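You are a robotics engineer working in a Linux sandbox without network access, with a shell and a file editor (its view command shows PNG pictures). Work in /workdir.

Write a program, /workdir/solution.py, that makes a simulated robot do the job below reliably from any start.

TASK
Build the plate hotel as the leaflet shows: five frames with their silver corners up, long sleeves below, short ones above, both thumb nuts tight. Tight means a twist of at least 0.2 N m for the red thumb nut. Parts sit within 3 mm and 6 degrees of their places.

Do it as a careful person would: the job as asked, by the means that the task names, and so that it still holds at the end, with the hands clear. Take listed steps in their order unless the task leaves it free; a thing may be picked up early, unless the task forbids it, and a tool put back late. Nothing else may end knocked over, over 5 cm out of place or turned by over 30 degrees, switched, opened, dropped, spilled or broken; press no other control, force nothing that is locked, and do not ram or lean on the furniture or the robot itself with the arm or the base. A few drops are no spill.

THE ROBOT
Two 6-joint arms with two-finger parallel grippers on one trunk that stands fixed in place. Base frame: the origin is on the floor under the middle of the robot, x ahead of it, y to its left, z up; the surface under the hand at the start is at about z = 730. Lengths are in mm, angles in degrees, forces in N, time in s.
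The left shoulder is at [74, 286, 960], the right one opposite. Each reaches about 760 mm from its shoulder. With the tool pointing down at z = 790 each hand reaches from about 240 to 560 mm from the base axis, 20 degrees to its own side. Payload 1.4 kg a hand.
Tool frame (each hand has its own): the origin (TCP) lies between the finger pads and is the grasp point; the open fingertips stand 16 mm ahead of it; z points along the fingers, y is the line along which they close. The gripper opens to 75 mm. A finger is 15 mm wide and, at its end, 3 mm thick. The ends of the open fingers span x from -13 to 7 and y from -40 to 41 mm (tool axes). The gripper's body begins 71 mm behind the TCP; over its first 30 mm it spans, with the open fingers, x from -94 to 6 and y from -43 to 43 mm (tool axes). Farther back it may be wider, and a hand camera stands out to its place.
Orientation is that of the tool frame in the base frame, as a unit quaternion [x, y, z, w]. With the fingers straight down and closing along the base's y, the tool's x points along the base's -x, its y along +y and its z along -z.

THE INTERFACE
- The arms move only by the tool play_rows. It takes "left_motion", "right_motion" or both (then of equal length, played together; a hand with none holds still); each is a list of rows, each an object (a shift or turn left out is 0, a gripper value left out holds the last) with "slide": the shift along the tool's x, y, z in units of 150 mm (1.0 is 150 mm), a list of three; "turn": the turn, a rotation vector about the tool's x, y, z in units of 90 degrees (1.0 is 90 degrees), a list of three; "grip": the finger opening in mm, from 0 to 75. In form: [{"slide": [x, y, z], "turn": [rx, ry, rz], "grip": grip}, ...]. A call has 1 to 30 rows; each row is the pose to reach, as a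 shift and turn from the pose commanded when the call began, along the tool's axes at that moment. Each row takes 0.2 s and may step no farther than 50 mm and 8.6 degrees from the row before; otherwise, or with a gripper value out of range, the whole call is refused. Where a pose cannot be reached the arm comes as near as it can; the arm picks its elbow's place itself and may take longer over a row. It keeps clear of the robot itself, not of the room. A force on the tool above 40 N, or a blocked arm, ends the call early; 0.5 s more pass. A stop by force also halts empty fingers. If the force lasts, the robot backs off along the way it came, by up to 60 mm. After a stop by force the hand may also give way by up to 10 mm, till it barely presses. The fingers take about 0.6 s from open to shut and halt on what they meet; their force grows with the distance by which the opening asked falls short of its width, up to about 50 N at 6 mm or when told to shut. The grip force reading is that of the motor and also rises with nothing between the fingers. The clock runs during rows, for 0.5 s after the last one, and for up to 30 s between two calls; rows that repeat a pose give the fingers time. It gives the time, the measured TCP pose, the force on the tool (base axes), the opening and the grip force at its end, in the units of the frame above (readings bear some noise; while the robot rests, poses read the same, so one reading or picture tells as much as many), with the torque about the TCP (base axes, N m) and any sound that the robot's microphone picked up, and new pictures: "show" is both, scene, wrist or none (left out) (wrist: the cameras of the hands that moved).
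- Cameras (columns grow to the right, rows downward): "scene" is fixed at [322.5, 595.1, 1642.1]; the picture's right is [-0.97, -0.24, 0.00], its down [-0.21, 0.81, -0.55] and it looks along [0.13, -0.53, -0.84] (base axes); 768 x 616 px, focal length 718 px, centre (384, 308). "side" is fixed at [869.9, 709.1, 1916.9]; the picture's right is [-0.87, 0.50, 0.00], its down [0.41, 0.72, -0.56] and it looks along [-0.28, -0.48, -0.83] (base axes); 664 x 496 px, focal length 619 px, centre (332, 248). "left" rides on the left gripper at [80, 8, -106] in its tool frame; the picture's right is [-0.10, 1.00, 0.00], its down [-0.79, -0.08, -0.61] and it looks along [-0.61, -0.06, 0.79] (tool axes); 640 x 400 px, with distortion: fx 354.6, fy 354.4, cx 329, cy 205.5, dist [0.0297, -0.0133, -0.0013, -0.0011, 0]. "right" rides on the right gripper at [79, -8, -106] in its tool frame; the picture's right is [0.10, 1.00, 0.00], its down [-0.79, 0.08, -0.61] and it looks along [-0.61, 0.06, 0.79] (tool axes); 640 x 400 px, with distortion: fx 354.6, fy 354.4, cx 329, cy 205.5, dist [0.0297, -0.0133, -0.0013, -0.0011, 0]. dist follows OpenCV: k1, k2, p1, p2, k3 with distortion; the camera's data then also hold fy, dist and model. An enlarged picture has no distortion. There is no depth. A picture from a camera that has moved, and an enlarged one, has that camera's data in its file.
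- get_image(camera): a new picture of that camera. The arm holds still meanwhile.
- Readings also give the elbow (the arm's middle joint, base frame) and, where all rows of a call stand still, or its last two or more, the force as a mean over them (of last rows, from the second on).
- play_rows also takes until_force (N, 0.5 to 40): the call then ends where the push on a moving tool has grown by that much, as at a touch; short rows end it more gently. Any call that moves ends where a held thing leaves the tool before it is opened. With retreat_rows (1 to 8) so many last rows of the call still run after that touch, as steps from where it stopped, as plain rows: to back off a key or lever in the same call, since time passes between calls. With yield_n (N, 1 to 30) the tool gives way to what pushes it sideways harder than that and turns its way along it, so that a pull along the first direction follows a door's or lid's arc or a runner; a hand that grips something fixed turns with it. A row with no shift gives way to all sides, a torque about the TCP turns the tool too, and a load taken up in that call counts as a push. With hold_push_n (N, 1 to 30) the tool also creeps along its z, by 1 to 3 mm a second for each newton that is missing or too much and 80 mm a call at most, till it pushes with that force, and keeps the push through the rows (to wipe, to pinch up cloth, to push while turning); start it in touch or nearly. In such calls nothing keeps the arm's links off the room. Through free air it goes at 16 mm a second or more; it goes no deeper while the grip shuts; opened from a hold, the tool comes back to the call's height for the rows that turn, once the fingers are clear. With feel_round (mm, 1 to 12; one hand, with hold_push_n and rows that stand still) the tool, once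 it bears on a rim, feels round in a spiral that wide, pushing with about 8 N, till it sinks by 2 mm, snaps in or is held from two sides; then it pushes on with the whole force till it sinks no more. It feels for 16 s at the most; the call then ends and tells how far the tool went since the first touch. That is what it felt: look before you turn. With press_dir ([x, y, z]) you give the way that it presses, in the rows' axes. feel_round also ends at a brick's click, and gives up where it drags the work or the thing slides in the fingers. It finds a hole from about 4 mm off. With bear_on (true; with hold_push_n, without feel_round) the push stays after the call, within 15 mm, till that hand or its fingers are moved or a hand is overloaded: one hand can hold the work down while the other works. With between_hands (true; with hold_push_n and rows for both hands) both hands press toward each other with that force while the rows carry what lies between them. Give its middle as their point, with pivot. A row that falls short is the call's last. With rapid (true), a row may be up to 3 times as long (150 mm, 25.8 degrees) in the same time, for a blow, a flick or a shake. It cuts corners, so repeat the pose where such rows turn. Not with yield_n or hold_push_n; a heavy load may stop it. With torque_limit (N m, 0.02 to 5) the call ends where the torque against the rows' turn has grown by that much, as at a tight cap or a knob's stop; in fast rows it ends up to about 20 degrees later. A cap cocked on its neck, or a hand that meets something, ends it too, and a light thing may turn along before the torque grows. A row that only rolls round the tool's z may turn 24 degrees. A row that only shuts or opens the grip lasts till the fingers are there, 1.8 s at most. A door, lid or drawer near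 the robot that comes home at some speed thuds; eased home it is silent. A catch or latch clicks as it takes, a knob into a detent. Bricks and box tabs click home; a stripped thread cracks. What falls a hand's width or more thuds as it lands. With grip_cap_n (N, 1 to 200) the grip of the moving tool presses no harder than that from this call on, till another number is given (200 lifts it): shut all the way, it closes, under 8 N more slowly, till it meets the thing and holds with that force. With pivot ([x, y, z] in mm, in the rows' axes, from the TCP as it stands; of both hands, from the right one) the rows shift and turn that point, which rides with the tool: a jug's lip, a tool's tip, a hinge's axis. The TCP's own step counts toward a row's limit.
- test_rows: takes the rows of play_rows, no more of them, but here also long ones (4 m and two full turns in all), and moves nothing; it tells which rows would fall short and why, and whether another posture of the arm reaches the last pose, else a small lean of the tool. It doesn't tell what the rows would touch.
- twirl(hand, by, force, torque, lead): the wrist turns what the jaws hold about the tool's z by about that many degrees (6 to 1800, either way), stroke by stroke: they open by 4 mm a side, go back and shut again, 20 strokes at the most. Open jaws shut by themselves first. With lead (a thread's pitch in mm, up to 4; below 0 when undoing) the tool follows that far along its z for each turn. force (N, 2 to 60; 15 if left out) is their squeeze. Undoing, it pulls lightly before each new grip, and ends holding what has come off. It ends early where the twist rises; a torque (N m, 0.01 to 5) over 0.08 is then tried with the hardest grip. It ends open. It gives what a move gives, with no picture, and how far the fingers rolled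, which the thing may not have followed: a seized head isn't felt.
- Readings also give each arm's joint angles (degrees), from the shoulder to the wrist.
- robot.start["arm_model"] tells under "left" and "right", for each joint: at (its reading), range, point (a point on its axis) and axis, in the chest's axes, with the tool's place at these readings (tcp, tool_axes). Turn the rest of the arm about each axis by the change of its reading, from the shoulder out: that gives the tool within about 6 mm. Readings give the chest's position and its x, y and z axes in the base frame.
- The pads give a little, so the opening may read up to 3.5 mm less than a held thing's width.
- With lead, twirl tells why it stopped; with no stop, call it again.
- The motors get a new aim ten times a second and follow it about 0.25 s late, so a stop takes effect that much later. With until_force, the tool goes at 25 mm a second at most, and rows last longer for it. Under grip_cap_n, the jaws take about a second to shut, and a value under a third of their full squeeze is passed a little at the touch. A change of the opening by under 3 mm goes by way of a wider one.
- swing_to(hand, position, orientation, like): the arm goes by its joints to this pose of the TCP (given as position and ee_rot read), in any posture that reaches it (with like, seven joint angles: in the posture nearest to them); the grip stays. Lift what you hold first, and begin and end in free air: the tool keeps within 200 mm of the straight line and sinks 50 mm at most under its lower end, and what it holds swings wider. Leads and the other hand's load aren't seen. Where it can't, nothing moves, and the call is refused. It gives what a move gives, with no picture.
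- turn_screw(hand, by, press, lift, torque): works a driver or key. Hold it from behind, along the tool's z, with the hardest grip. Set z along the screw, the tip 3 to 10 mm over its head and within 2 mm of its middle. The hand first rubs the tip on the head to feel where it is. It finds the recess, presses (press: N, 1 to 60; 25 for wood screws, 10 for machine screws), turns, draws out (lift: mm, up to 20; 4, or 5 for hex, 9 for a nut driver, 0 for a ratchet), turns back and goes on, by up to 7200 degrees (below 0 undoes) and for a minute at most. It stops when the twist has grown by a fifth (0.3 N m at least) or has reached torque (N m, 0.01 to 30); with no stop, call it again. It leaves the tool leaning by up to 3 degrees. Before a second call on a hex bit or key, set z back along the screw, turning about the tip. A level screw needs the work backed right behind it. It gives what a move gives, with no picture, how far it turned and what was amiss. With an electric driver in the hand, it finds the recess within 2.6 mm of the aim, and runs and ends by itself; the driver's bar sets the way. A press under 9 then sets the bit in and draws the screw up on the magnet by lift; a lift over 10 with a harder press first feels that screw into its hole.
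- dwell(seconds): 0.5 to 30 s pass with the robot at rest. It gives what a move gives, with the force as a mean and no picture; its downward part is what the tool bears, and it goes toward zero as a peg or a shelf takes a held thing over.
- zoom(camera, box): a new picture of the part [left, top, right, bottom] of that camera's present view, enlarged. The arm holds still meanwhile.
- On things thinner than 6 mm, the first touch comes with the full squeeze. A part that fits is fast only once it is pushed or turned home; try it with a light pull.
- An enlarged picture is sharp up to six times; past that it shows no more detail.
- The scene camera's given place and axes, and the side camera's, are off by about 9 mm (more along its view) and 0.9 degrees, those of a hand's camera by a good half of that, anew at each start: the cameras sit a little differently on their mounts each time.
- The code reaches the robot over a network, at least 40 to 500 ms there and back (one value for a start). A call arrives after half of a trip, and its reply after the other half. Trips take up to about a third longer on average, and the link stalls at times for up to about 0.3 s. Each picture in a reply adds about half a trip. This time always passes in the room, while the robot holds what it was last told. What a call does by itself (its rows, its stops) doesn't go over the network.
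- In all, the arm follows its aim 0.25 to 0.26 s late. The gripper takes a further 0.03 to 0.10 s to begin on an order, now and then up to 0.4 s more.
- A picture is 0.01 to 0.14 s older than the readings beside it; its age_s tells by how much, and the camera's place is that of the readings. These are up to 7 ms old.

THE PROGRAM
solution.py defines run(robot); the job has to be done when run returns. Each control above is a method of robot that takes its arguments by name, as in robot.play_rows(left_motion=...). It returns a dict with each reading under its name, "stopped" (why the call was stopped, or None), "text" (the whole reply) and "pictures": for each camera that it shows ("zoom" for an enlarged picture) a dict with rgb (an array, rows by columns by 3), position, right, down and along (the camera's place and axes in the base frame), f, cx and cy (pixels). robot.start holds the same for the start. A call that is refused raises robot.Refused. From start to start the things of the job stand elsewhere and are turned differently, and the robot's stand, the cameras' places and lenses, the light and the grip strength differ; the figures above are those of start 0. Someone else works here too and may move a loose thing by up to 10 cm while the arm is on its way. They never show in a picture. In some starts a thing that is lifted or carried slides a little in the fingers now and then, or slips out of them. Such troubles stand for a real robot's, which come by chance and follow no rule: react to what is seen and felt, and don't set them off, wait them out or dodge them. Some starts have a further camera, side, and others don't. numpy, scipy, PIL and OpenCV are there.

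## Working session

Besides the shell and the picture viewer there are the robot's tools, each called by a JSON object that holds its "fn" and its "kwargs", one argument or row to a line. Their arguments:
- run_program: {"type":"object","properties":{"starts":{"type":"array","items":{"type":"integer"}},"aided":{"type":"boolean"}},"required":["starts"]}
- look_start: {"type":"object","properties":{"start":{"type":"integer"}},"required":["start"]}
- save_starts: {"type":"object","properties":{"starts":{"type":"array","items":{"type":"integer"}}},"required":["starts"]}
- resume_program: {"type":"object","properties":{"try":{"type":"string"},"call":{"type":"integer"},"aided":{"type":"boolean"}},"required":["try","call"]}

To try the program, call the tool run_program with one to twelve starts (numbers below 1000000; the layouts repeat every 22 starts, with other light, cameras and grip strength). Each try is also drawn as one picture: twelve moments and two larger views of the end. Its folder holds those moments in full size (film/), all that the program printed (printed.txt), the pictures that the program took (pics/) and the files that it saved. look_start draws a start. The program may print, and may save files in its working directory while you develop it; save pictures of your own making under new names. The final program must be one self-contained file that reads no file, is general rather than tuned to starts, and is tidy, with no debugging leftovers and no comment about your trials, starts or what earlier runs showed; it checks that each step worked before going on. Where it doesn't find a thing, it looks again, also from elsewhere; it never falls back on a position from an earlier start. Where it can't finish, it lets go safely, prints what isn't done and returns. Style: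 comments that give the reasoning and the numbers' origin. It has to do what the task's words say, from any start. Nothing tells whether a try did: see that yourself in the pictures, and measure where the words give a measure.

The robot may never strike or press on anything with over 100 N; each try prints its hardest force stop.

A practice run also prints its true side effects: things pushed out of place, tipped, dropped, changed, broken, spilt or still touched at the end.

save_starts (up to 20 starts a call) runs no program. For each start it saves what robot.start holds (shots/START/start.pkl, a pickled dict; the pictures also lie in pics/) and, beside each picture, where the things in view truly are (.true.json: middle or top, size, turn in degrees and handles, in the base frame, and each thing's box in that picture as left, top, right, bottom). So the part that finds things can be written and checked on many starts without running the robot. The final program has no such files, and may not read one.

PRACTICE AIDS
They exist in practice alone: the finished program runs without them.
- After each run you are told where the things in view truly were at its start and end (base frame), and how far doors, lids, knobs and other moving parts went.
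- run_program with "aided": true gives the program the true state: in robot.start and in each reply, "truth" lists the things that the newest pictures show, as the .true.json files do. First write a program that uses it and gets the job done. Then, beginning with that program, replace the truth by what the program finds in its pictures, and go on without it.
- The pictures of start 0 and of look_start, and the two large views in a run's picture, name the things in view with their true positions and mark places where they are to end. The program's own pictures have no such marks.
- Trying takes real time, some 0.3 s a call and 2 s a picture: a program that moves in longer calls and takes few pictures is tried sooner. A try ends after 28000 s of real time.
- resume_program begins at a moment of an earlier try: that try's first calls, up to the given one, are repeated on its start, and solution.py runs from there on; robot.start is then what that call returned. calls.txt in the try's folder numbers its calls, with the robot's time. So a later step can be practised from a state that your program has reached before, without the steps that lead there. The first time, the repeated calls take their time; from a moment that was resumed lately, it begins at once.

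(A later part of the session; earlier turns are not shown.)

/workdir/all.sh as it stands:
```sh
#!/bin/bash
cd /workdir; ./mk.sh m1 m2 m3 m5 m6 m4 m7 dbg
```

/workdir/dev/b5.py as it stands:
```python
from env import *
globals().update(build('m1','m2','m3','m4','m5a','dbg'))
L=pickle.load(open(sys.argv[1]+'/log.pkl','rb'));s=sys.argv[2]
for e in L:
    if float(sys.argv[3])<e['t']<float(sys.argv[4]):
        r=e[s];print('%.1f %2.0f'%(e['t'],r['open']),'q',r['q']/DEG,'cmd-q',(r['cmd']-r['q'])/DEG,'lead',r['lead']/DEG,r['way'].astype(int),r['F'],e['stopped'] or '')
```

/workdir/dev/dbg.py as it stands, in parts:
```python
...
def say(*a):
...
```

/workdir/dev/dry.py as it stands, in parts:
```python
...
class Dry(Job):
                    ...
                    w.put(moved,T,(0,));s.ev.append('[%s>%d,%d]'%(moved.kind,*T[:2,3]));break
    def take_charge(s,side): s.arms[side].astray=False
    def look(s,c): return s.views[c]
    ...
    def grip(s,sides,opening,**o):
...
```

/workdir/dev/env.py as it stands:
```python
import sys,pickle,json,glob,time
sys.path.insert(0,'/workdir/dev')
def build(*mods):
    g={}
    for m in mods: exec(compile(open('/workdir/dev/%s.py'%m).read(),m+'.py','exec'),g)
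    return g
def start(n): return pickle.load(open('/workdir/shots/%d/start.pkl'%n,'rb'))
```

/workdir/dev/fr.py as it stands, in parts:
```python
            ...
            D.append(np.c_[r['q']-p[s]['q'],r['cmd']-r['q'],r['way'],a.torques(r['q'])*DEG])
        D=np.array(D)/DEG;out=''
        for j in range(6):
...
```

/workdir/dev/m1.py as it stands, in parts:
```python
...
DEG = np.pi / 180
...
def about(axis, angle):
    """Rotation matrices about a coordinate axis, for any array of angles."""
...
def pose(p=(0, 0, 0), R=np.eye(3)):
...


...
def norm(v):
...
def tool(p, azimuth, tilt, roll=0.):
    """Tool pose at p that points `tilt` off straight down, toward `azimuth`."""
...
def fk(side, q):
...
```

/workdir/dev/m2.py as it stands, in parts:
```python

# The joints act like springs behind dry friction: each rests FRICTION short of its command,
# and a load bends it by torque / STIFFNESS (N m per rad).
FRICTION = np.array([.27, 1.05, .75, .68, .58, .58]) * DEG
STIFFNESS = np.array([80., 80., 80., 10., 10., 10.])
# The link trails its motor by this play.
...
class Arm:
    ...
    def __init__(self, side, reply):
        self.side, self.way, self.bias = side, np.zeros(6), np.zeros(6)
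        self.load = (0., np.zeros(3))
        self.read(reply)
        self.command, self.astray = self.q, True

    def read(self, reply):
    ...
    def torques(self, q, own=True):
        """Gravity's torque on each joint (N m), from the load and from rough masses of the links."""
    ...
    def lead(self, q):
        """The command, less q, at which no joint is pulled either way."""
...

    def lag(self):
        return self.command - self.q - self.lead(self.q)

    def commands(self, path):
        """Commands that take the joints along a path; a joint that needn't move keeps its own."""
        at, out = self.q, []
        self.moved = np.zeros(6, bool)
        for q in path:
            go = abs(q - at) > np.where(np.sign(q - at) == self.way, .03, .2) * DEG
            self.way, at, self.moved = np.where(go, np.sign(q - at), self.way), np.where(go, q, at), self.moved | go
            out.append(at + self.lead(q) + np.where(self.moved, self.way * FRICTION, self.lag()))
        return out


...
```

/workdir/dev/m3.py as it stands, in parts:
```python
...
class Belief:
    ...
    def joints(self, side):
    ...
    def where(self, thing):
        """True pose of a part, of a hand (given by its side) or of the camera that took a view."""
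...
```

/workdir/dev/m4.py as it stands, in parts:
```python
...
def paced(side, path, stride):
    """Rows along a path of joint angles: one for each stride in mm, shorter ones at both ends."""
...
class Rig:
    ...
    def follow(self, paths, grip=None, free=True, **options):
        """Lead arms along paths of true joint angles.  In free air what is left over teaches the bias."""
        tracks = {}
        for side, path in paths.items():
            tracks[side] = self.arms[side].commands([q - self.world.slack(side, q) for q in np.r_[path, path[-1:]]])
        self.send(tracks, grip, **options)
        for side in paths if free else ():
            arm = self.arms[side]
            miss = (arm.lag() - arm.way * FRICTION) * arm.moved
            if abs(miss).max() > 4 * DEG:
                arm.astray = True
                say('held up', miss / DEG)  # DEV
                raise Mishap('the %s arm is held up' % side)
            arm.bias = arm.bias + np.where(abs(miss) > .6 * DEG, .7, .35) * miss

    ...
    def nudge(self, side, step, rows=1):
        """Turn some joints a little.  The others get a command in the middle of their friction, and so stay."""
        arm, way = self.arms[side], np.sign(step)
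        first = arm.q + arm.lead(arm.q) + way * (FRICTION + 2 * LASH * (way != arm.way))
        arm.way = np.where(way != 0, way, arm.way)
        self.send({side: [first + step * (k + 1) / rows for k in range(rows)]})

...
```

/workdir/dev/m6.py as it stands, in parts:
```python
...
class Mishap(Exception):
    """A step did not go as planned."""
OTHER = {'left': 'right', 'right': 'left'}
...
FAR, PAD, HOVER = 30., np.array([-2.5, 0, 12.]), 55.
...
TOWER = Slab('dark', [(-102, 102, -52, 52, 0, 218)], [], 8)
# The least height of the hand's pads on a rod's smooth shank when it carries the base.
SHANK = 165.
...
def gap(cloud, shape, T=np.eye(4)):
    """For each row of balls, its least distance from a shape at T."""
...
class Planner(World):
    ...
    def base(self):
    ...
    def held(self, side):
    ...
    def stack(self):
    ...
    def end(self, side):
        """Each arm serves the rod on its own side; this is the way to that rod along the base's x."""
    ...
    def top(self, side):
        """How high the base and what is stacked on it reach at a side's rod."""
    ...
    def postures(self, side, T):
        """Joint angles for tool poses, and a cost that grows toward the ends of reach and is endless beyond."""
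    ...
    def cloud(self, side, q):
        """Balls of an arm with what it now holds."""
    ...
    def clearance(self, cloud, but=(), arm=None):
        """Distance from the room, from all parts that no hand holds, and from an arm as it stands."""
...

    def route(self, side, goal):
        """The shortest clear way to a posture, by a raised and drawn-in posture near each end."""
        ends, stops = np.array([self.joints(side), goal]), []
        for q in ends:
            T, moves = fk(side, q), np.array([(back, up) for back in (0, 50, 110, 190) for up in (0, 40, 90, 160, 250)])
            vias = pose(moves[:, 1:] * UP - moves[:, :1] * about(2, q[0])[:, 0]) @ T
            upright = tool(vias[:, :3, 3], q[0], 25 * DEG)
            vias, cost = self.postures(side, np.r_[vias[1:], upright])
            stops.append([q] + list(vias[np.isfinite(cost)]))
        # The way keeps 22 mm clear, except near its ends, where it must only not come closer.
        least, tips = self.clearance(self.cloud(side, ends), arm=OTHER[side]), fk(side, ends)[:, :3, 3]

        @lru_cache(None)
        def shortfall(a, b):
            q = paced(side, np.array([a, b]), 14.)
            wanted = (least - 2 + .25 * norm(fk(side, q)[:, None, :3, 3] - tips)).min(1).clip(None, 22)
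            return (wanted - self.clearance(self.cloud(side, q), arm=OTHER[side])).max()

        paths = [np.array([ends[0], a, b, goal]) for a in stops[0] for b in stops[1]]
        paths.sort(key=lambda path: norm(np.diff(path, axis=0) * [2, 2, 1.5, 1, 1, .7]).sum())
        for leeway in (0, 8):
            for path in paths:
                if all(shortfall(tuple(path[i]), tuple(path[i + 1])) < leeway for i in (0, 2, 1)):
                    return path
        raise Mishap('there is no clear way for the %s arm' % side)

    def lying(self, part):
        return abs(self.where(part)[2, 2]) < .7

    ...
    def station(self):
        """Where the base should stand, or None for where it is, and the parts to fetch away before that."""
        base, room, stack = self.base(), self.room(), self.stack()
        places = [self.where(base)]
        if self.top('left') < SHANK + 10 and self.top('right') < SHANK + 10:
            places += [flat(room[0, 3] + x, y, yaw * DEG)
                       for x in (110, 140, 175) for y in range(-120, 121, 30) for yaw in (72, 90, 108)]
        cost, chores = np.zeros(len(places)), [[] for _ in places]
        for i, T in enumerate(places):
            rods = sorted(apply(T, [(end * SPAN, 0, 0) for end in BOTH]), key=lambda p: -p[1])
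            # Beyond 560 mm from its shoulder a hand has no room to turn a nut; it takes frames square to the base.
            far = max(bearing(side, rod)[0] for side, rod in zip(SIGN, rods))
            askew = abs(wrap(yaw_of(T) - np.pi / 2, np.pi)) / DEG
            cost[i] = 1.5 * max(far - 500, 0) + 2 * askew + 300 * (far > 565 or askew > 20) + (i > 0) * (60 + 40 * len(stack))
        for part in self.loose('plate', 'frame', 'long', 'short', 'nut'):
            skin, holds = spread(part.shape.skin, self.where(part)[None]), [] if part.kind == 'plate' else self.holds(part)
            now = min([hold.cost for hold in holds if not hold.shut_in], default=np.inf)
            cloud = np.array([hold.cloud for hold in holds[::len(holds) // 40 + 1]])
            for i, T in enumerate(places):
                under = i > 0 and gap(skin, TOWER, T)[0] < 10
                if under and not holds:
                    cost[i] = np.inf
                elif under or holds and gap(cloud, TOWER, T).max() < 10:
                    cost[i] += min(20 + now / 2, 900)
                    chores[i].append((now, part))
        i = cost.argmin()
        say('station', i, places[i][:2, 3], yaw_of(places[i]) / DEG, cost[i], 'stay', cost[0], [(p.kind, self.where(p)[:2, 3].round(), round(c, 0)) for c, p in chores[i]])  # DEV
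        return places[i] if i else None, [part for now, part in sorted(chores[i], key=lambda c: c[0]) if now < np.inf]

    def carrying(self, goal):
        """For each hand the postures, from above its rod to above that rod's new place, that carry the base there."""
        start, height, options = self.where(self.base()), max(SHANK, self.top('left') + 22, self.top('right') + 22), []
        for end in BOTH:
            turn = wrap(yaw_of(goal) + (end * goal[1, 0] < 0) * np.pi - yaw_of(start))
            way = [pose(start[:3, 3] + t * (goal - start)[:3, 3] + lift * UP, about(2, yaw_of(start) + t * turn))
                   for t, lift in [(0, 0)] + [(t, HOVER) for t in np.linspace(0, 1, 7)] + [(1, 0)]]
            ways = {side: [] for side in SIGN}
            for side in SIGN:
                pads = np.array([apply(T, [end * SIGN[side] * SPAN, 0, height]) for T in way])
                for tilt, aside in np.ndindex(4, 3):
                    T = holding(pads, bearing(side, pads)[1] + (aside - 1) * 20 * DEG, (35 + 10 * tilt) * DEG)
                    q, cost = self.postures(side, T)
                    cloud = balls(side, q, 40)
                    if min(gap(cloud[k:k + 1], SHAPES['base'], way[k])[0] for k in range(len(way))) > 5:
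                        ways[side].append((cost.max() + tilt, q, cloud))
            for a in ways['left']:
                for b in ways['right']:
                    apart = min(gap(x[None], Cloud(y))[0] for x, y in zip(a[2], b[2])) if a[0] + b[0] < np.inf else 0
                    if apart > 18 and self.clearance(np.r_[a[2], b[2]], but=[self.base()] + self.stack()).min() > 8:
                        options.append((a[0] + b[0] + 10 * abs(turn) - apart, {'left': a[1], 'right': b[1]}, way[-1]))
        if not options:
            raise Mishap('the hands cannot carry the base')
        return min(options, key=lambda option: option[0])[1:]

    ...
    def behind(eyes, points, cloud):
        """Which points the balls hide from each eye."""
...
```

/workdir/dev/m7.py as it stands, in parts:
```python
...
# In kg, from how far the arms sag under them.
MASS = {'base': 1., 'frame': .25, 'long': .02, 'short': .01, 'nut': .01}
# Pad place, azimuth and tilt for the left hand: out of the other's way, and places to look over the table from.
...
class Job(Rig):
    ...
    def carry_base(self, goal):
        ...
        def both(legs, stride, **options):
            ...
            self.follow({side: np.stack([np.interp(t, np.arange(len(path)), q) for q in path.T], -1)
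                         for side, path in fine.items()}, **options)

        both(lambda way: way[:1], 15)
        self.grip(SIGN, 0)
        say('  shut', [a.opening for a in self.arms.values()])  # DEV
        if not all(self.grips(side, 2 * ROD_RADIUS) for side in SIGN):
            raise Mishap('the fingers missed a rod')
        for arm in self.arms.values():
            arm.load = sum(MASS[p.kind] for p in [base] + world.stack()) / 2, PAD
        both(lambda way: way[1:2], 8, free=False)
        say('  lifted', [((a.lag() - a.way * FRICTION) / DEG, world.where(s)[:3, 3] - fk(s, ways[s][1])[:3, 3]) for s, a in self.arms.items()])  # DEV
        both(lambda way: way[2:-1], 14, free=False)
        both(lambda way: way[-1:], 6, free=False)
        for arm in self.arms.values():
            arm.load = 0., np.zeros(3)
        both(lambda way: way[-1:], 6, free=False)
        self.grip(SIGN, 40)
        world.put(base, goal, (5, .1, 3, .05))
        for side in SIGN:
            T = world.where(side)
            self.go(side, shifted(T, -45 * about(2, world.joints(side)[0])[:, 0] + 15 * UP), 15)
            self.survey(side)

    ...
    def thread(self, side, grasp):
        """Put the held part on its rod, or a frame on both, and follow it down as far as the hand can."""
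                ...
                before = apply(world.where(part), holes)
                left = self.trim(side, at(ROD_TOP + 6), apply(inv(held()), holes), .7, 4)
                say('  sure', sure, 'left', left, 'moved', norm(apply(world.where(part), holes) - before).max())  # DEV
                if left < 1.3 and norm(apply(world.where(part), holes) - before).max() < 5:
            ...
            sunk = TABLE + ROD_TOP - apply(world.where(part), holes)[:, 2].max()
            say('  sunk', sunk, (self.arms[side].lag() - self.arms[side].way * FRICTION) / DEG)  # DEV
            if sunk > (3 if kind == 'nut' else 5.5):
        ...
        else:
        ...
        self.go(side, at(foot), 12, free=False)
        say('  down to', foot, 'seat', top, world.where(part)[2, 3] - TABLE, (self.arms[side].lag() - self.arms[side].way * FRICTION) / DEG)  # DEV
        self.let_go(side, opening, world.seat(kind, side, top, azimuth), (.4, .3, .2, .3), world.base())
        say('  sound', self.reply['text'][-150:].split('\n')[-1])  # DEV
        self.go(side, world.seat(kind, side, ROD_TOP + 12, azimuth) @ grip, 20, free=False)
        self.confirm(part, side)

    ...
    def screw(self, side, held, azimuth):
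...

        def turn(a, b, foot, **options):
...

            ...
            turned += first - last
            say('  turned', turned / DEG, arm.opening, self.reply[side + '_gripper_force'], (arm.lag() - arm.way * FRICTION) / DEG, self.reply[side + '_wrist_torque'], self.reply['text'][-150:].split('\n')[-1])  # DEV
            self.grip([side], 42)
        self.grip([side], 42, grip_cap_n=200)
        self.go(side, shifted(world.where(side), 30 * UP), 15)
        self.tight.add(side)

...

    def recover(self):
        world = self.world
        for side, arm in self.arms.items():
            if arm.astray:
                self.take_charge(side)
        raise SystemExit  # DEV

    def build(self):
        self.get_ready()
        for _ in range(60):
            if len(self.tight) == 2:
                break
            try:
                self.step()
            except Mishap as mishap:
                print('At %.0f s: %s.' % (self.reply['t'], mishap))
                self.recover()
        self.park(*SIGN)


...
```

```bash
cd /workdir/dev; sed -i "s/        D=np.array(D)\/DEG;out=''/        if len(D)<8: continue\n        D=np.array(D)\/DEG;out=''/" fr.py; python3 fr.py 2>&1 | cut -c1-330
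```

```text
012_start9 l  | j0 n7 [0.28 0.01] 0.03 | j1 n9 [-6.94  6.41  1.36 -1.15] 0.02 t5.6..9.5 | j2 n9 [ 1.76 -1.22 -0.18  0.2 ] 0.10 t3.5..5.3 | j3 n10 [0.61 0.04 0.84 0.2 ] 0.12 t0.1..0.5 | j4 n7 [ 0.72 -0.01] 0.10 | j5 n7 [ 0.76 -0.05] 0.07
012_start9 r  | j0 n6 [ 0.28 -0.07] 0.07 | j1 n7 [ 0.58 -0.23  0.05  0.02] 0.04 t4.4..8.4 | j2 n9 [-0.8   1.11  0.31 -0.21] 0.08 t3.5..5.5 | j3 n9 [ 0.33 -0.22  1.36  0.58] 0.02 t0.2..0.6 | j4 n6 [ 0.77 -0.07] 0.16 | j5 n6 [ 0.77 -0.03] 0.13
014_start9 l 
014_start9 r  | j0 n17 [0.11 0.17] 0.09 | j3 n14 [  3.26   2.58 -11.11 -11.33] 0.33 t0.0..0.3 | j4 n17 [0.67 0.1 ] 0.14 | j5 n20 [ 0.59 -1.2 ] 0.12
015_start2 l  | j0 n8 [0.22 0.04] 0.13 | j1 n13 [ 0.03  0.    0.15 -0.03] 0.11 t4.8..9.7 | j2 n10 [ 0.93 -0.85 -0.01  0.15] 0.12 t4.2..5.6 | j3 n13 [ 0.56 -0.02  0.12 -0.13] 0.25 t-0.1..1.2 | j4 n7 [0.68 0.01] 0.20 | j5 n8 [0.6  0.03] 0.25
015_start2 r  | j0 n9 [ 0.29 -0.03] 0.11 | j1 n13 [ 0.4   0.76  0.11 -0.11] 0.10 t4.8..13.4 | j2 n11 [-0.67  0.7   0.29 -0.2 ] 0.12 t4.7..5.9 | j3 n14 [ 0.57  0.13  0.75 -0.02] 0.14 t-0.2..1.2 | j4 n9 [0.53 0.02] 0.09 | j5 n9 [ 0.63 -0.07] 0.16
015_start9 l 
015_start9 r  | j0 n7 [ 0.27 -0.04] 0.10 | j1 n9 [-0.29  0.14  0.2  -0.07] 0.11 t4.7..11.4 | j2 n7 [ 3.11  0.11 -0.48 -0.05] 0.08 t4.7..5.1 | j3 n9 [ 0.64  0.05 -0.24 -0.27] 0.09 t-0.1..0.8 | j4 n7 [ 0.59 -0.03] 0.05 | j5 n7 [ 0.57 -0.01] 0.08
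```

```bash
cd /workdir/dev; export OMP_NUM_THREADS=1 OPENBLAS_NUM_THREADS=1; tail -n +15 /tmp/dry_all.txt; cat > ed.py <<'E'
def sub(f,*pairs):
    s=open('/workdir/dev/'+f).read()
    for a,b in zip(pairs[::2],pairs[1::2]):
        assert s.count(a)==1,(f,s.count(a),a)
        s=s.replace(a,b)
    open('/workdir/dev/'+f,'w').write(s)
def between(f,a,b,new):
    s=open('/workdir/dev/'+f).read()
    assert s.count(a)==1,(f,s.count(a),a)
    i=s.index(a);j=s.index(b,i+1) if b else len(s)
    open('/workdir/dev/'+f,'w').write(s[:i]+new+s[j:])
E
python3 - <<'E'
from ed import *
sub('m2.py','''# The joints act like springs behind dry friction: each rests FRICTION short of its command,
# and a load bends it by torque / STIFFNESS (N m per rad).
FRICTION = np.array([.27, 1.05, .75, .68, .58, .58]) * DEG
STIFFNESS = np.array([80., 80., 80., 10., 10., 10.])''','''# The joints act like springs behind dry friction.  A load bends each by torque / STIFFNESS (N m per rad);
# it rests short of its command by FRICTION, and by what the share GEAR_LOSS of its torque would bend it.
STIFFNESS = np.array([80., 80., 80., 10., 10., 10.])
FRICTION, GEAR_LOSS = np.array([.27, .27, .27, .58, .58, .58]) * DEG, .155''',
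'''    def lag(self):
        return self.command - self.q - self.lead(self.q)
''','''    def friction(self, q):
        return FRICTION + GEAR_LOSS * abs(self.torques(q)) / STIFFNESS

    def lag(self):
        return self.command - self.q - self.lead(self.q)

    def strain(self):
        """How much farther than by friction the joints that have just moved stay behind."""
        return (self.lag() - self.way * self.friction(self.q)) * self.moved
''','self.way * FRICTION, self.lag()','self.way * self.friction(q), self.lag()',
"self.side, self.way, self.bias = side, np.zeros(6), np.zeros(6)","self.side, self.way, self.bias, self.moved = side, np.zeros(6), np.zeros(6), np.zeros(6, bool)")
sub('m4.py','miss = (arm.lag() - arm.way * FRICTION) * arm.moved','miss = arm.strain()','way * (FRICTION + 2','way * (arm.friction(arm.q) + 2',
"        arm.way = np.where(way != 0, way, arm.way)\n","        arm.way, arm.moved = np.where(way != 0, way, arm.way), way != 0\n")
between('m6.py','    def route(','    def lying(','''    def route(self, side, goal):
        """The shortest clear way to a posture, by a raised and drawn-in posture near each end."""
        ends, stops = np.array([self.joints(side), goal]), []
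        clear = lambda q: self.clearance(self.cloud(side, q), arm=OTHER[side])
        moves = np.array(np.meshgrid([0, -50, -110, -190], [0, -70, 70], [0, 40, 90, 160, 250])).reshape(3, -1).T
        for q in ends:
            vias = pose(moves @ about(2, q[0]).T) @ fk(side, q)
            vias, cost = self.postures(side, np.r_[vias[1:], tool(vias[:, :3, 3], q[0], 25 * DEG)])
            vias = vias[np.isfinite(cost)]
            stops.append(np.r_[[q], vias[clear(vias) > 12]])
        least, tips = clear(ends), fk(side, ends)[:, :3, 3]

        @lru_cache(None)
        def shortfall(a, b):
            """The way should keep 22 mm clear, except near its ends, where it must only not come closer."""
            q = paced(side, np.array([a, b]), 14.)
            wanted = (least - 2 + .25 * norm(fk(side, q)[:, None, :3, 3] - tips)).min(1).clip(None, 22)
            return ((wanted - clear(q)) / wanted.clip(4)).max()

        paths = np.stack(np.broadcast_arrays(ends[0], stops[0][:, None], stops[1], goal), 2).reshape(-1, 4, 6)
        paths = paths[norm(np.diff(paths, axis=1) * [2, 2, 1.5, 1, 1, .7]).sum(1).argsort()[:2500]]
        for leeway in (0, .4, .8):
            for path in paths:
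                if all(shortfall(tuple(path[i]), tuple(path[i + 1])) <= leeway for i in (0, 2, 1)):
                    return path
        raise Mishap('there is no clear way for the %s arm' % side)

''')
sub('m6.py','''        if self.top('left') < SHANK + 10 and self.top('right') < SHANK + 10:
''','''        # The hands can bear the base with one frame on it, not with two.
        if len(stack) <= 3:
''','(110, 140, 175)','(115, 145, 180)',
"cost[i] = 1.5 * max(far - 500, 0) + 2 * askew + 300 * (far > 565 or askew > 20) + (i > 0) * (60 + 40 * len(stack))",
"cost[i] = max(far - 500, 0) + 2 * askew + 300 * (far > 565 or askew > 20) + (i > 0) * (110 + 40 * len(stack))",
'''                under = i > 0 and gap(skin, TOWER, T)[0] < 10
                if under and not holds:
                    cost[i] = np.inf
''','''                under = gap(skin, TOWER, T)[0] < 10 and i > 0
                if part.kind == 'plate':
                    cost[i] += 1000 * (gap(skin, TOWER, T)[0] < (12 if i else .1))
                elif under and not holds:
                    cost[i] = np.inf
''',"start, height, options = self.where(self.base()), max(SHANK, self.top('left') + 22, self.top('right') + 22), []","start, options = self.where(self.base()), []",
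"0, height]) for T in way])","0, SHANK]) for T in way])","# The least height of the hand's pads on a rod's smooth shank when it carries the base.","# At this height the hands take the rods to carry the base: on the smooth shank, well below the thread.")
sub('m7.py',"'base': 1., ","'base': 2.4, ",
'''        for arm in self.arms.values():
            arm.load = sum(MASS[p.kind] for p in [base] + world.stack()) / 2, PAD
''','''        biases = {side: arm.bias for side, arm in self.arms.items()}
        for arm in self.arms.values():
            arm.load = sum(MASS[p.kind] for p in [base] + world.stack()) / 2, PAD
''',"((a.lag() - a.way * FRICTION) / DEG, world","(a.strain() / DEG, world",
'''        both(lambda way: way[2:-1], 14, free=False)
        both(lambda way: way[-1:], 6, free=False)
''','''        both(lambda way: way[2:-1], 14, free=False)
        say('  over', [(a.strain() / DEG, world.where(s)[:3, 3] - fk(s, ways[s][-2])[:3, 3]) for s, a in self.arms.items()])  # DEV
        both(lambda way: way[-1:], 6, free=False)
        say('  down', [(a.strain() / DEG, world.where(s)[:3, 3] - fk(s, ways[s][-1])[:3, 3]) for s, a in self.arms.items()])  # DEV
''',"sunk, (self.arms[side].lag() - self.arms[side].way * FRICTION) / DEG)","sunk, self.arms[side].lag() / DEG)",
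"TABLE, (self.arms[side].lag() - self.arms[side].way * FRICTION) / DEG)","TABLE, self.arms[side].strain() / DEG)",
"(arm.lag() - arm.way * FRICTION) / DEG, self.reply[side + '_wrist_torque'], self.reply['text'][-150:].split('\\n')[-1])","arm.strain() / DEG, self.reply[side + '_wrist_torque'])",
"        say('  sound', self.reply['text'][-150:].split('\\n')[-1])  # DEV\n","",
'''        self.grip([side], 42, grip_cap_n=200)
''','''        turn(last, azimuth, foot, grip_cap_n=200)
''')
between('m7.py','    def recover(','    def build(','''    def recover(self):
        """Get both hands free and empty."""
        world = self.world
        for side, arm in self.arms.items():
            part = world.held(side)
            if part is not None and arm.opening < 9:
                world.parts.remove(part)
                part, arm.load = None, (0., np.zeros(3))
            if arm.astray:
                self.take_charge(side)
            if part is not None:
                raise SystemExit  # DEV
            elif arm.opening < 50:
                self.grip([side], arm.opening + 25, grip_cap_n=200)

''')
sub('m7.py',"                print('At %.0f s: %s.' % (self.reply['t'], mishap))\n","                print('At %.0f s: %s.' % (self.reply['t'], mishap))\n                say('MISHAP', mishap)  # DEV\n")
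sub('dry.py',"    def take_charge(","    def recover(s): raise SystemExit\n    def take_charge(")
E
(python3 dry.py 3 11 4 5 7 > /tmp/dry_all.txt 2>&1 &) ; ../all.sh
```

```text
14 OK 835s cpu22 BASE549,0,90 Lf40 Rl38 Ll38 Lf40 Rl38 Ll38 Rf40 Rs38 Ls38 Lf40 Rs38 Ls38 (Rf50) Rf40 Rn38 Ln38
15 FAIL At 0 s: the right hand cannot reach so far. 611s cpu22 BASE519,30,90 Lf34 Rl38 Ll38 Lf40 Rl38 Ll38 Rf40 Ls38 Rs38 Lf40 Rs38 Ls38 (Rf50) Rf40 Rn38
16 FAIL At 0 s: the left hand cannot reach so far. 809s cpu19 BASE520,-30,90 Lf40 Ll44 Rl38 Rf40 Rl38 Ll38 Lf40 Ls38 Rs38 Lf40 Rs38 Ls38 (Rf40) Rf40 Rn38 LIMIT Ln50 LIMIT
17 OK 835s cpu22 (Rl38) Rf40 Ll38 Rl38 Lf40 Ll38 Rl38 Lf40 Ls44 Rs38 (Rf40) Lf40 Rs38 Ls38 (Rf40) Rf40 Rn38 LIMIT Ln38 LIMIT LIMIT LIMIT
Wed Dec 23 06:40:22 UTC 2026
```

{"fn": "run_program", "kwargs": {
  "starts": [9,0],
  "aided": true
}}

```text
start 9: the program ran to its end; ended at 490 s after 339 calls; force stops 0; side effects: none; picture: runs/016_start9/film.png
truly, at the start (base frame, mm): hotel base middle [454.0, 6.0, 837.0], turned -90.0 degrees; plate frame middle [539.0, 243.0, 739.0], turned -85.0 degrees; long sleeve middle [552.0, -61.0, 750.0], turned 6.0 degrees; long sleeve middle [315.0, 80.0, 756.0], turned 40.0 degrees; plate frame middle [688.0, -276.0, 739.0], turned 72.0 degrees; long sleeve middle [582.0, 18.0, 750.0], turned 32.0 degrees; long sleeve middle [323.0, -147.0, 750.0], turned -149.0 degrees; plate frame middle [405.0, 304.0, 739.0], turned -86.0 degrees; short sleeve middle [367.0, -21.0, 742.0], turned -81.0 degrees; short sleeve middle [228.0, 103.0, 742.0], turned 135.0 degrees; plate frame middle [405.0, -220.0, 739.0], turned -89.0 degrees; short sleeve middle [259.0, -235.0, 742.0], turned 166.0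 degrees; short sleeve middle [597.0, -61.0, 742.0], turned -68.0 degrees; plate frame middle [278.0, 267.0, 739.0], turned -85.0 degrees; red thumb nut middle [590.0, -124.0, 738.0], turned 159.0 degrees; red thumb nut middle [312.0, -202.0, 738.0], turned -153.0 degrees
truly, at the end (base frame, mm): hotel base middle [454.0, 6.0, 837.0], turned -90.0 degrees; plate frame middle [539.0, 243.0, 739.0], turned -85.0 degrees; long sleeve middle [449.0, 168.0, 750.0], turned -10.0 degrees; long sleeve middle [454.0, 90.0, 776.0], turned 52.0 degrees; plate frame middle [688.0, -276.0, 739.0], turned 72.0 degrees; long sleeve middle [582.0, 18.0, 750.0], turned 32.0 degrees; long sleeve middle [323.0, -147.0, 750.0], turned -149.0 degrees; plate frame middle [454.0, 6.0, 753.0], turned -90.0 degrees; short sleeve middle [367.0, -21.0, 742.0], turned -81.0 degrees; short sleeve middle [228.0, 103.0, 742.0], turned 135.0 degrees; plate frame middle [405.0, -220.0, 739.0], turned -89.0 degrees; short sleeve middle [259.0, -235.0, 742.0], turned 166.0 degrees; short sleeve middle [597.0, -61.0, 742.0], turned -68.0 degrees; plate frame middle [278.0, 267.0, 739.0], turned -85.0 degrees; red thumb nut middle [590.0, -124.0, 738.0], turned 159.0 degrees; red thumb nut middle [312.0, -202.0, 738.0], turned -153.0 degrees
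sleeve is not where it was.
At 210 s: the long sleeve is not where it was.
At 215 s: the long sleeve is not where it was.
At 220 s: the long sleeve is not where it was.
At 226 s: the long sleeve is not where it was.
At 231 s: the long sleeve is not where it was.
At 236 s: the long sleeve is not where it was.
At 242 s: the long sleeve is not where it was.
At 247 s: the long sleeve is not where it was.
At 252 s: the long sleeve is not where it was.
At 257 s: the long sleeve is not where it was.
At 262 s: the long sleeve is not where it was.
At 268 s: the long sleeve is not where it was.
At 273 s: the long sleeve is not where it was.
At 278 s: the long sleeve is not where it was.
At 283 s: the long sleeve is not where it was.
At 289 s: the long sleeve is not where it was.
At 294 s: the long sleeve is not where it was.
At 300 s: the long sleeve is not where it was.
At 305 s: the long sleeve is not where it was.
At 310 s: the long sleeve is not where it was.
At 316 s: the long sleeve is not where it was.
At 321 s: the long sleeve is not where it was.
At 326 s: the long sleeve is not where it was.
At 332 s: the long sleeve is not where it was.
At 337 s: the long sleeve is not where it was.
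At 342 s: the long sleeve is not where it was.
At 348 s: the long sleeve is not where it was.
At 353 s: the long sleeve is not where it was.
At 358 s: the long sleeve is not where it was.
At 364 s: the long sleeve is not where it was.
At 369 s: the long sleeve is not where it was.
At 375 s: the long sleeve is not where it was.
At 380 s: the long sleeve is not where it was.
At 386 s: the long sleeve is not where it was.
At 392 s: the long sleeve is not where it was.
At 397 s: the long sleeve is not where it was.
At 402 s: the long sleeve is not where it was.
At 408 s: the long sleeve is not where it was.
At 414 s: the long sleeve is not where it was.
At 419 s: the long sleeve is not where it was.
At 425 s: the long sleeve is not where it was.
At 430 s: the long sleeve is not where it was.
At 436 s: the long sleeve is not where it was.
At 441 s: the long sleeve is not where it was.
At 447 s: the long sleeve is not where it was.
At 452 s: the long sleeve is not where it was.
At 458 s: the long sleeve is not where it was.
At 464 s: the long sleeve is not where it was.
At 469 s: the long sleeve is not where it was.
At 475 s: the long sleeve is not where it was.
At 480 s: the long sleeve is not where it was.
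At 485 s: the long sleeve is not where it was.
stack 2 tight set() t 489.9

start 0: the program ran to its end; ended at 485 s after 303 calls; force stops 0; side effects: none; picture: runs/016_start0/film.png
truly, at the start (base frame, mm): hotel base middle [638.0, 54.0, 837.0], turned 76.0 degrees; plate frame middle [684.0, 301.0, 739.0], turned -90.0 degrees; long sleeve middle [474.0, 42.0, 739.0], turned 89.0 degrees; long sleeve middle [417.0, 16.0, 756.0], turned -110.0 degrees; plate frame middle [721.0, -195.0, 739.0], turned 27.0 degrees; long sleeve middle [387.0, -194.0, 750.0], turned 87.0 degrees; long sleeve middle [534.0, -347.0, 750.0], turned -47.0 degrees; plate frame middle [526.0, 324.0, 739.0], turned -70.0 degrees; short sleeve middle [297.0, 244.0, 742.0], turned -33.0 degrees; short sleeve middle [350.0, -211.0, 742.0], turned 166.0 degrees; plate frame middle [490.0, -168.0, 739.0], turned 85.0 degrees; short sleeve middle [325.0, 42.0, 742.0], turned -148.0 degrees; short sleeve middle [327.0, -4.0, 742.0], turned 162.0 degrees; plate frame middle [383.0, 280.0, 739.0], turned -90.0 degrees; red thumb nut middle [440.0, -314.0, 738.0], turned -56.0 degrees; red thumb nut middle [381.0, -139.0, 738.0], turned 159.0 degrees
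truly, at the end (base frame, mm): hotel base middle [601.0, 45.0, 837.0], turned 83.0 degrees; plate frame middle [684.0, 301.0, 739.0], turned -90.0 degrees; long sleeve middle [320.0, -70.0, 739.0], turned -1.0 degrees; long sleeve middle [417.0, 16.0, 756.0], turned -110.0 degrees; plate frame middle [721.0, -195.0, 739.0], turned 27.0 degrees; long sleeve middle [387.0, -194.0, 750.0], turned 87.0 degrees; long sleeve middle [534.0, -347.0, 750.0], turned -47.0 degrees; plate frame middle [526.0, 324.0, 739.0], turned -70.0 degrees; short sleeve middle [297.0, 244.0, 742.0], turned -33.0 degrees; short sleeve middle [350.0, -211.0, 742.0], turned 166.0 degrees; plate frame middle [483.0, -209.0, 739.0], turned 40.0 degrees; short sleeve middle [325.0, 42.0, 742.0], turned -148.0 degrees; short sleeve middle [327.0, -4.0, 742.0], turned 162.0 degrees; plate frame middle [383.0, 280.0, 739.0], turned -90.0 degrees; red thumb nut middle [440.0, -314.0, 738.0], turned -56.0 degrees; red thumb nut middle [381.0, -139.0, 738.0], turned 159.0 degrees
At 119 s: a move was stopped: stopped in row 14 (left hand): the arm was blocked; the commanded pose is now the measured one.
At 127 s: the left arm is held up.
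At 135 s: the left arm is held up.
At 141 s: the left arm is held up.
At 147 s: the left arm is held up.
At 154 s: the left arm is held up.
At 160 s: the left arm is held up.
At 166 s: the left arm is held up.
At 173 s: the left arm is held up.
At 179 s: the left arm is held up.
At 185 s: the left arm is held up.
At 192 s: the left arm is held up.
At 198 s: the left arm is held up.
At 204 s: the left arm is held up.
At 210 s: the left arm is held up.
At 217 s: the left arm is held up.
At 223 s: the left arm is held up.
At 229 s: the left arm is held up.
At 235 s: the left arm is held up.
At 241 s: the left arm is held up.
At 247 s: the left arm is held up.
At 253 s: the left arm is held up.
At 259 s: the left arm is held up.
At 265 s: the left arm is held up.
At 271 s: the left arm is held up.
At 277 s: the left arm is held up.
At 283 s: the left arm is held up.
At 289 s: the left arm is held up.
At 295 s: the left arm is held up.
At 301 s: the left arm is held up.
At 307 s: the left arm is held up.
At 313 s: the left arm is held up.
At 319 s: the left arm is held up.
At 325 s: the left arm is held up.
At 331 s: the left arm is held up.
At 337 s: the left arm is held up.
At 344 s: the left arm is held up.
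At 350 s: the left arm is held up.
At 356 s: the left arm is held up.
At 362 s: the left arm is held up.
At 368 s: the left arm is held up.
At 374 s: the left arm is held up.
At 380 s: the left arm is held up.
At 386 s: the left arm is held up.
At 393 s: the left arm is held up.
At 399 s: the left arm is held up.
At 405 s: the left arm is held up.
At 411 s: the left arm is held up.
At 418 s: the left arm is held up.
At 424 s: the left arm is held up.
At 430 s: the left arm is held up.
At 436 s: the left arm is held up.
At 443 s: the left arm is held up.
At 449 s: the left arm is held up.
At 456 s: the left arm is held up.
At 462 s: the left arm is held up.
At 468 s: the left arm is held up.
At 474 s: the left arm is held up.
stack 0 tight set() t 484.8
```

```bash
cd /workdir; cat /tmp/dry_all.txt; awk '$1>60 && $1<165' runs/016_start9/say.txt | cut -c1-210; echo; awk '$1>100 && $1<125' runs/016_start0/say.txt | cut -c1-330
```

```text
3 FAIL At 0 s: there is no clear way for the right arm. 358s cpu18 Lf40 Rl38 Ll38 Rf34 Rl38 Ll38 Lf40 Rs38 Ls38 (Rf40) Lf40 Rs38 Ls38 (Rf50)
11 OK 848s cpu30 (Ls38) Rf34 (Rl38) Rl38 Ll38 Lf40 Ll38 Rl38 Lf40 Ls38 Rs38 (Rf40) Lf40 Rs38 Ls38 (Rf40) Rf34 Rn38 Ln38
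4 OK 948s cpu28 (Lf34) BASE575,120,108 (Rs54) (Rl58) BASE575,0,90 Lf40 Ll38 Rl38 Lf40 Rl38 Ll38 Rf40 Rs38 Ls38 Lf40 Rs38 Ls50 (Rf50) Rf40 Rn44 (Rn38) Ln44
5 OK 817s cpu21 BASE524,30,90 Lf34 Rl38 Ll38 Lf40 Rl38 Ll38 Rf40 Rs38 Ls38 Lf40 Rs38 Ls38 Rf40 Rn38 Ln38
7 OK 860s cpu24 (Rf34) BASE524,-30,90 Lf40 Rl38 Ll38 Rf40 Rl38 Ll38 Lf40 Ls50 Rs38 Lf40 Rs38 Ls38 (Rf50) Rf34 Rn38 (Rn38) Ln38
18 OK 813s cpu21 Lf34 Ll38 Rl38 Rf34 Ll38 Rl56 Lf40 Ls38 Rs38 (Lf34) Lf34 Ls38 Rs38 (Rf40) Rf34 Rn38 Ln38
19 OK 817s cpu18 BASE519,0,90 Lf40 Rl38 Ll38 Lf40 Rl38 Ll38 Rf40 Rs38 Ls38 Lf40 Rs44 Ls38 Rf45 Rn38 Ln38
20 OK 845s cpu27 (Ll38) (Rl50) BASE519,0,90 Lf40 Rl38 Ll38 Rf40 Rl38 Ll38 Lf40 Rs38 Ls38 Lf40 Rs38 Ls38 Rf45 Rn38 Ln50
21 FAIL At 0 s: a long sleeve cannot be fetched. 168s cpu13 Lf34 Ll38 Rl38 (Rs38) Rf34 Ll33
  60.4   shut 16.5 56.8
  63.8     pic 19 right  lo0.88/0.59 |base [ 7.74 -8.69  0.09 -1.29] |long [  6.39 -10.13   0.43   0.89]
  77.0     pic 20 right  fi0.94/1.00 |base [ 7.76 -8.37  0.08 -1.29]
  77.0     pic 21 scene  
  77.0 station 0 [461.72  -2.35] 88.71 2.58 stay 2.58 []
  77.0 take frame left [419.51 297.16 730.05] cost 6.54 tilt 34.0 width 47
  87.9     pic 22 left  fi0.96/1.00 |base [ 7.7  -8.38  0.08 -1.27]
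  91.9    trim [-1.49 -0.35 -0.93] [-0.12  0.34 -0.06]
  92.8    trim [0.62 0.53 0.25] [ 0.01 -0.16 -0.14]
  94.4   shut 46.1 57.0
  97.7     pic 23 left  fr0.83/0.71 |base [ 7.7  -8.38  0.08 -1.27]
 108.0     pic 24 left  fr0.96/0.71 |base [ 7.7  -8.38  0.08 -1.27] |frame [ 8.97 -6.27  1.45 -1.75]
 108.0     pic 25 left rod rod1.00/1.00 |base [ 7.82 -7.92  0.08 -1.3 ] |frame [ 9.72 -8.1   3.07 -1.86]
 108.0     pic 26 right obs ba1.00/0.18 fr0.81/0.91 |base [ 7.93 -8.    0.08 -1.26] |frame [ 7.89 -8.45  1.47 -2.23]
 108.0     pic 27 right zoom fr0.92/0.93 rod1.00/0.67 rod1.00/0.68 |base [ 7.63 -8.33  0.08 -1.4 ] |frame [ 7.59 -8.77  1.33 -2.07]
 108.0    trim [-1.57  2.4  -2.49 -2.56  2.42 -2.01] [-0.15  0.76 -0.34]
 110.2    trim [ 2.21 -3.05 -0.39  1.16 -3.07  3.15] [-1.21 -0.2  -0.36]
 111.2    trim [ 1.15 -1.51 -0.84  0.36 -1.51  1.6 ] [-0.83  0.02 -0.27]
 112.2    trim [-0.47 -0.5  -1.4  -1.28 -0.49  0.  ] [-0.47  0.26 -0.28]
 113.1    trim [-0.28 -0.39 -1.31 -0.78 -0.39  0.19] [-0.51  0.26 -0.17]
 113.1   sure True left 0.87 moved 3.99
 115.0   sunk 7.75 [-0.02  1.68  0.18 -0.32  0.22 -0.  ]
 117.8   down to 119.05 seat 14 120.51 [ 0.    0.2  -0.08  0.12  0.49  0.04]
 119.0   TEXT  [[1.0, 0.0, 0.0], [0.0, 1.0, 0.0], [0.0, 0.0, 1.0]] | heard: thud
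 121.3     pic 28 right confirm  |base [ 7.62 -8.4   0.08 -1.39]
 121.3     pic 29 scene confirm ba0.98/0.68 fr0.65/0.67 |base [ 8.49 -9.45  0.08 -1.35]
 121.3     pic 30 scene  
 121.3 station 0 [462.43  -3.45] 88.68 2.65 stay 2.65 []
 121.3 take long left [324.43  75.33 736.08] cost 2.11 tilt 38.0 width 18.0
 131.3     pic 31 left  fi0.95/1.00 |base [ 7.97 -8.82  0.09 -1.23]
 135.4    trim [-0.8  -0.68 -0.06] [-0.28 -0.17 -0.01]
 136.6   shut 16.8 56.9
 140.0     pic 32 left  lo0.93/0.59 |base [ 7.97 -8.82  0.09 -1.23] |long [ 9.08 -5.6   0.53 -0.61]
 148.6     pic 33 left  lo1.00/0.59 |base [ 7.97 -8.82  0.09 -1.23] |long [10.68 -8.03  0.1   0.02]
 148.6     pic 34 left rod rod1.00/0.75 |base [ 8.22 -8.58  0.09 -1.32] |long [10.41 -8.61  0.07  0.01]
 148.6     pic 35 right obs lo1.00/0.50 |base [ 8.24 -8.62  0.09 -1.33] |long [10.09 -8.43  0.74 -0.45]
 148.6     pic 36 right zoom lo1.00/0.64 rod1.00/0.66 |base [ 8.11 -8.48  0.09 -1.29] |long [10.23 -8.51  0.82 -0.41]
 148.6    trim [-4.41  2.03 -2.75] [-0.    0.59 -0.17]
 150.7    trim [-0.45  0.75  0.2 ] [-0.22  0.05 -0.05]
 151.7    trim [-0.39  1.16  0.16] [-0.23  0.16  0.05]
 152.6    trim [-0.75  0.54  0.17] [-0.52  0.28  0.56]
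 153.6    trim [-0.45  0.54  0.27] [-0.52  0.28  0.56]
 153.6   sure True left 0.7 moved 5.2
 153.6     pic 37 left  lo1.00/0.59 |base [ 8.13 -8.5   0.09 -1.3 ] |long [ 8.77 -9.29  1.43 -0.41]
 153.6     pic 38 left rod rod1.00/0.84 |base [ 7.58 -9.41  0.09 -1.15] |long [ 8.84 -9.1   1.43 -0.38]
 153.6     pic 39 right obs lo0.96/0.50 |base [ 7.56 -9.3   0.09 -1.14] |long [ 9.46 -9.31  1.59 -0.07]
 153.6     pic 40 right zoom lo1.00/0.64 rod1.00/0.66 |base [ 7.83 -9.38  0.09 -1.22] |long [ 9.42 -9.21  1.58 -0.2 ]
 153.6    trim [-1.86 -0.43 -0.52] [-0.76  0.25  0.52]
 155.8    trim [ 0.7  -0.92  1.56] [-0.19 -0.42 -0.3 ]
 156.8    trim [-0.47  0.03  1.06] [ 0.09 -0.25 -0.56]
 156.8   sure True left 0.64 moved 2.15
 158.7   sunk 1.12 [ 0.07  2.33  0.15  0.07  0.19 -0.05]
 161.8     pic 41 left  lo1.00/0.59 |base [ 7.83 -9.38  0.09 -1.22] |long [ 10.09 -10.     1.48   0.32]
 161.8     pic 42 left rod rod1.00/0.82 |base [ 7.88 -9.29  0.09 -1.24] |long [10.11 -9.99  1.49  0.32]
 161.8     pic 43 right obs lo0.98/0.57 |base [ 7.87 -9.29  0.09 -1.24] |long [ 9.91 -9.9   1.45  0.13]
 161.8     pic 44 right zoom lo0.98/0.65 rod1.00/0.66 |base [ 7.84 -9.19  0.09 -1.23] |long [ 9.93 -9.87  1.38  0.35]
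 161.8    trim [-0.37  0.69 -1.32] [-0.02  0.34 -0.33]
 164.0    trim [-0.07 -0.28 -0.34] [-0.48  0.35  0.19]
 164.0   sure True left 0.32 moved 1.41

 100.8     pic 24 left  fi0.96/1.00 lo!0.00/0.20 |base [  3.11 -13.06   0.05  -1.09]
 100.8     pic 25 scene  
 100.8 station 14 [527.15   0.  ] 90.0 124.67 stay 458.8 []
 100.8 carry [641.02  40.98 730.05] [527.15   0.   730.  ] 90.0
 107.3     pic 26 left  fi0.99/1.00 nu!0.39/1.00 |base [  3.05 -13.07   0.05  -1.09]
 111.1     pic 27 right  fi0.98/1.00 |base [  3.03 -13.46   0.04  -1.06]
 115.0   shut [7.6, 7.6]
 119.0 MISHAP a move was stopped: stopped in row 14 (left hand): the arm was blocked; the commanded pose is now the measured one
 122.9     pic 28 scene  ba!0.00/0.47 sh!0.00/0.55
 122.9 station 14 [527.09   0.  ] 90.0 124.62 stay 458.73 []
 122.9 carry [640.96  40.57 730.04] [527.09   0.   730.  ] 90.0
```

```bash
cd /workdir/dev; awk '$1>164 && $1<206' ../runs/016_start9/say.txt | cut -c1-170; python3 b5.py ../runs/016_start0 left 113 120 | cut -c1-220;  python3 b5.py ../runs/016_start0 right 113 120 | cut -c1-220; rm -f /tmp/m.png; R=../runs/016_start9; python3 mont.py /tmp/m.png 2 0.5 $R/d025* $R/d027* $R/d038* $R/d040* $R/d026* $R/d052*
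```

```text
 166.1   sunk 9.95 [ 0.03  1.15  0.33 -0.32  0.08  0.06]
 169.2   down to 93.83 seat 26 94.78 [ 0.16 -0.05  0.38 -0.47  0.21  0.19]
 172.9     pic 45 right confirm  |base [ 7.84 -9.19  0.09 -1.23]
 172.9     pic 46 scene confirm ba0.92/0.48 lo0.66/0.51 |base [ 7.57 -8.87  0.09 -1.4 ]
 172.9     pic 47 scene  nu!0.00/0.25
 172.9 station 0 [461.51  -2.75] 88.57 2.86 stay 2.86 []
 172.9 take long right [ 325.89 -153.13  730.17] cost 3.21 tilt 38.0 width 18.0
 181.8     pic 48 right  fi0.89/1.00 |base [ 7.54 -8.71  0.09 -1.43]
 181.8 MISHAP the long sleeve is not where it was
 184.7     pic 49 scene  
 184.7 station 0 [461.42  -2.15] 88.62 2.77 stay 2.77 []
 184.7 take long right [ 325.91 -153.07  730.17] cost 3.21 tilt 38.0 width 18.0
 188.4     pic 50 right  fi0.87/1.00 |base [ 7.46 -8.11  0.09 -1.38]
 188.4 MISHAP the long sleeve is not where it was
 190.2     pic 51 scene  
 190.2 station 0 [461.37  -2.08] 88.64 2.72 stay 2.72 []
 190.2 take long right [ 325.92 -153.03  730.18] cost 3.21 tilt 38.0 width 18.0
 194.0     pic 52 right  fi0.83/1.00 |base [ 7.4  -8.05  0.09 -1.36]
 194.0 MISHAP the long sleeve is not where it was
 195.6     pic 53 scene  
 195.6 station 0 [461.33  -2.04] 88.65 2.69 stay 2.69 []
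 195.6 take long right [ 325.92 -153.01  730.18] cost 3.21 tilt 38.0 width 18.0
 199.4     pic 54 right  fi0.88/1.00 |base [ 7.37 -8.01  0.09 -1.35]
 199.4 MISHAP the long sleeve is not where it was
 201.0     pic 55 scene  
 201.0 station 0 [461.31  -2.01] 88.66 2.67 stay 2.67 []
 201.0 take long right [ 325.94 -152.99  730.18] cost 3.21 tilt 38.0 width 18.0
 204.7     pic 56 right  fi0.89/1.00 |base [ 7.35 -7.98  0.09 -1.34]
 204.7 MISHAP the long sleeve is not where it was
113.7 40 q [-15.47  44.26 -12.7    5.57  -1.71  -3.72] cmd-q [ 0.15  1.27 -1.11  0.91 -0.43 -0.52] lead [-0.01 -0.41  0.31 -0.23  0.12 -0.01] [ 1  1 -1  1 -1 -1] [-5.0, 1.1, -0.6] 
115.0  8 q [-15.44  44.27 -12.81   5.78  -1.47  -3.82] cmd-q [ 0.12  1.25 -1.    0.69 -0.67 -0.42] lead [-0.01 -0.36  0.13 -0.39  0.13 -0.01] [ 1  1 -1  1 -1 -1] [-4.9, 2.1, 0.4] 
119.0  8 q [-15.51  41.69 -19.63  20.62  -0.98  -3.93] cmd-q [0. 0. 0. 0. 0. 0.] lead [ -0.01  -5.27  -3.3  -11.01   0.12  -0.12] [ 1 -1 -1  1 -1  1] [-0.7, -1.1, -7.7] stopped in row 14 (left hand): the arm was blocked;
113.7 40 q [24.92 41.47 -7.64  0.33 -3.82 -0.44] cmd-q [ 0.38  1.48 -1.48  1.18 -0.54  0.65] lead [-0.06 -0.1  -0.1   0.43 -0.06 -0.1 ] [ 1  1 -1  1 -1  1] [-4.9, -3.1, -0.7] 
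115.0  8 q [25.05 41.66 -8.18  0.78 -4.15 -0.13] cmd-q [ 0.25  1.3  -0.94  0.74 -0.21  0.34] lead [-0.   -0.07 -0.26 -0.18 -0.02 -0.04] [ 1  1 -1  1 -1  1] [-3.4, -2.4, 0.8] 
119.0  8 q [ 25.14  39.15 -14.88  13.58  -4.38   0.23] cmd-q [0. 0. 0. 0. 0. 0.] lead [ -0.    -5.03  -3.81 -11.88  -0.59   0.1 ] [ 1 -1 -1  1  1  1] [0.4, 1.5, -8.8] stopped in row 14 (left hand): the arm was blocked; t
```

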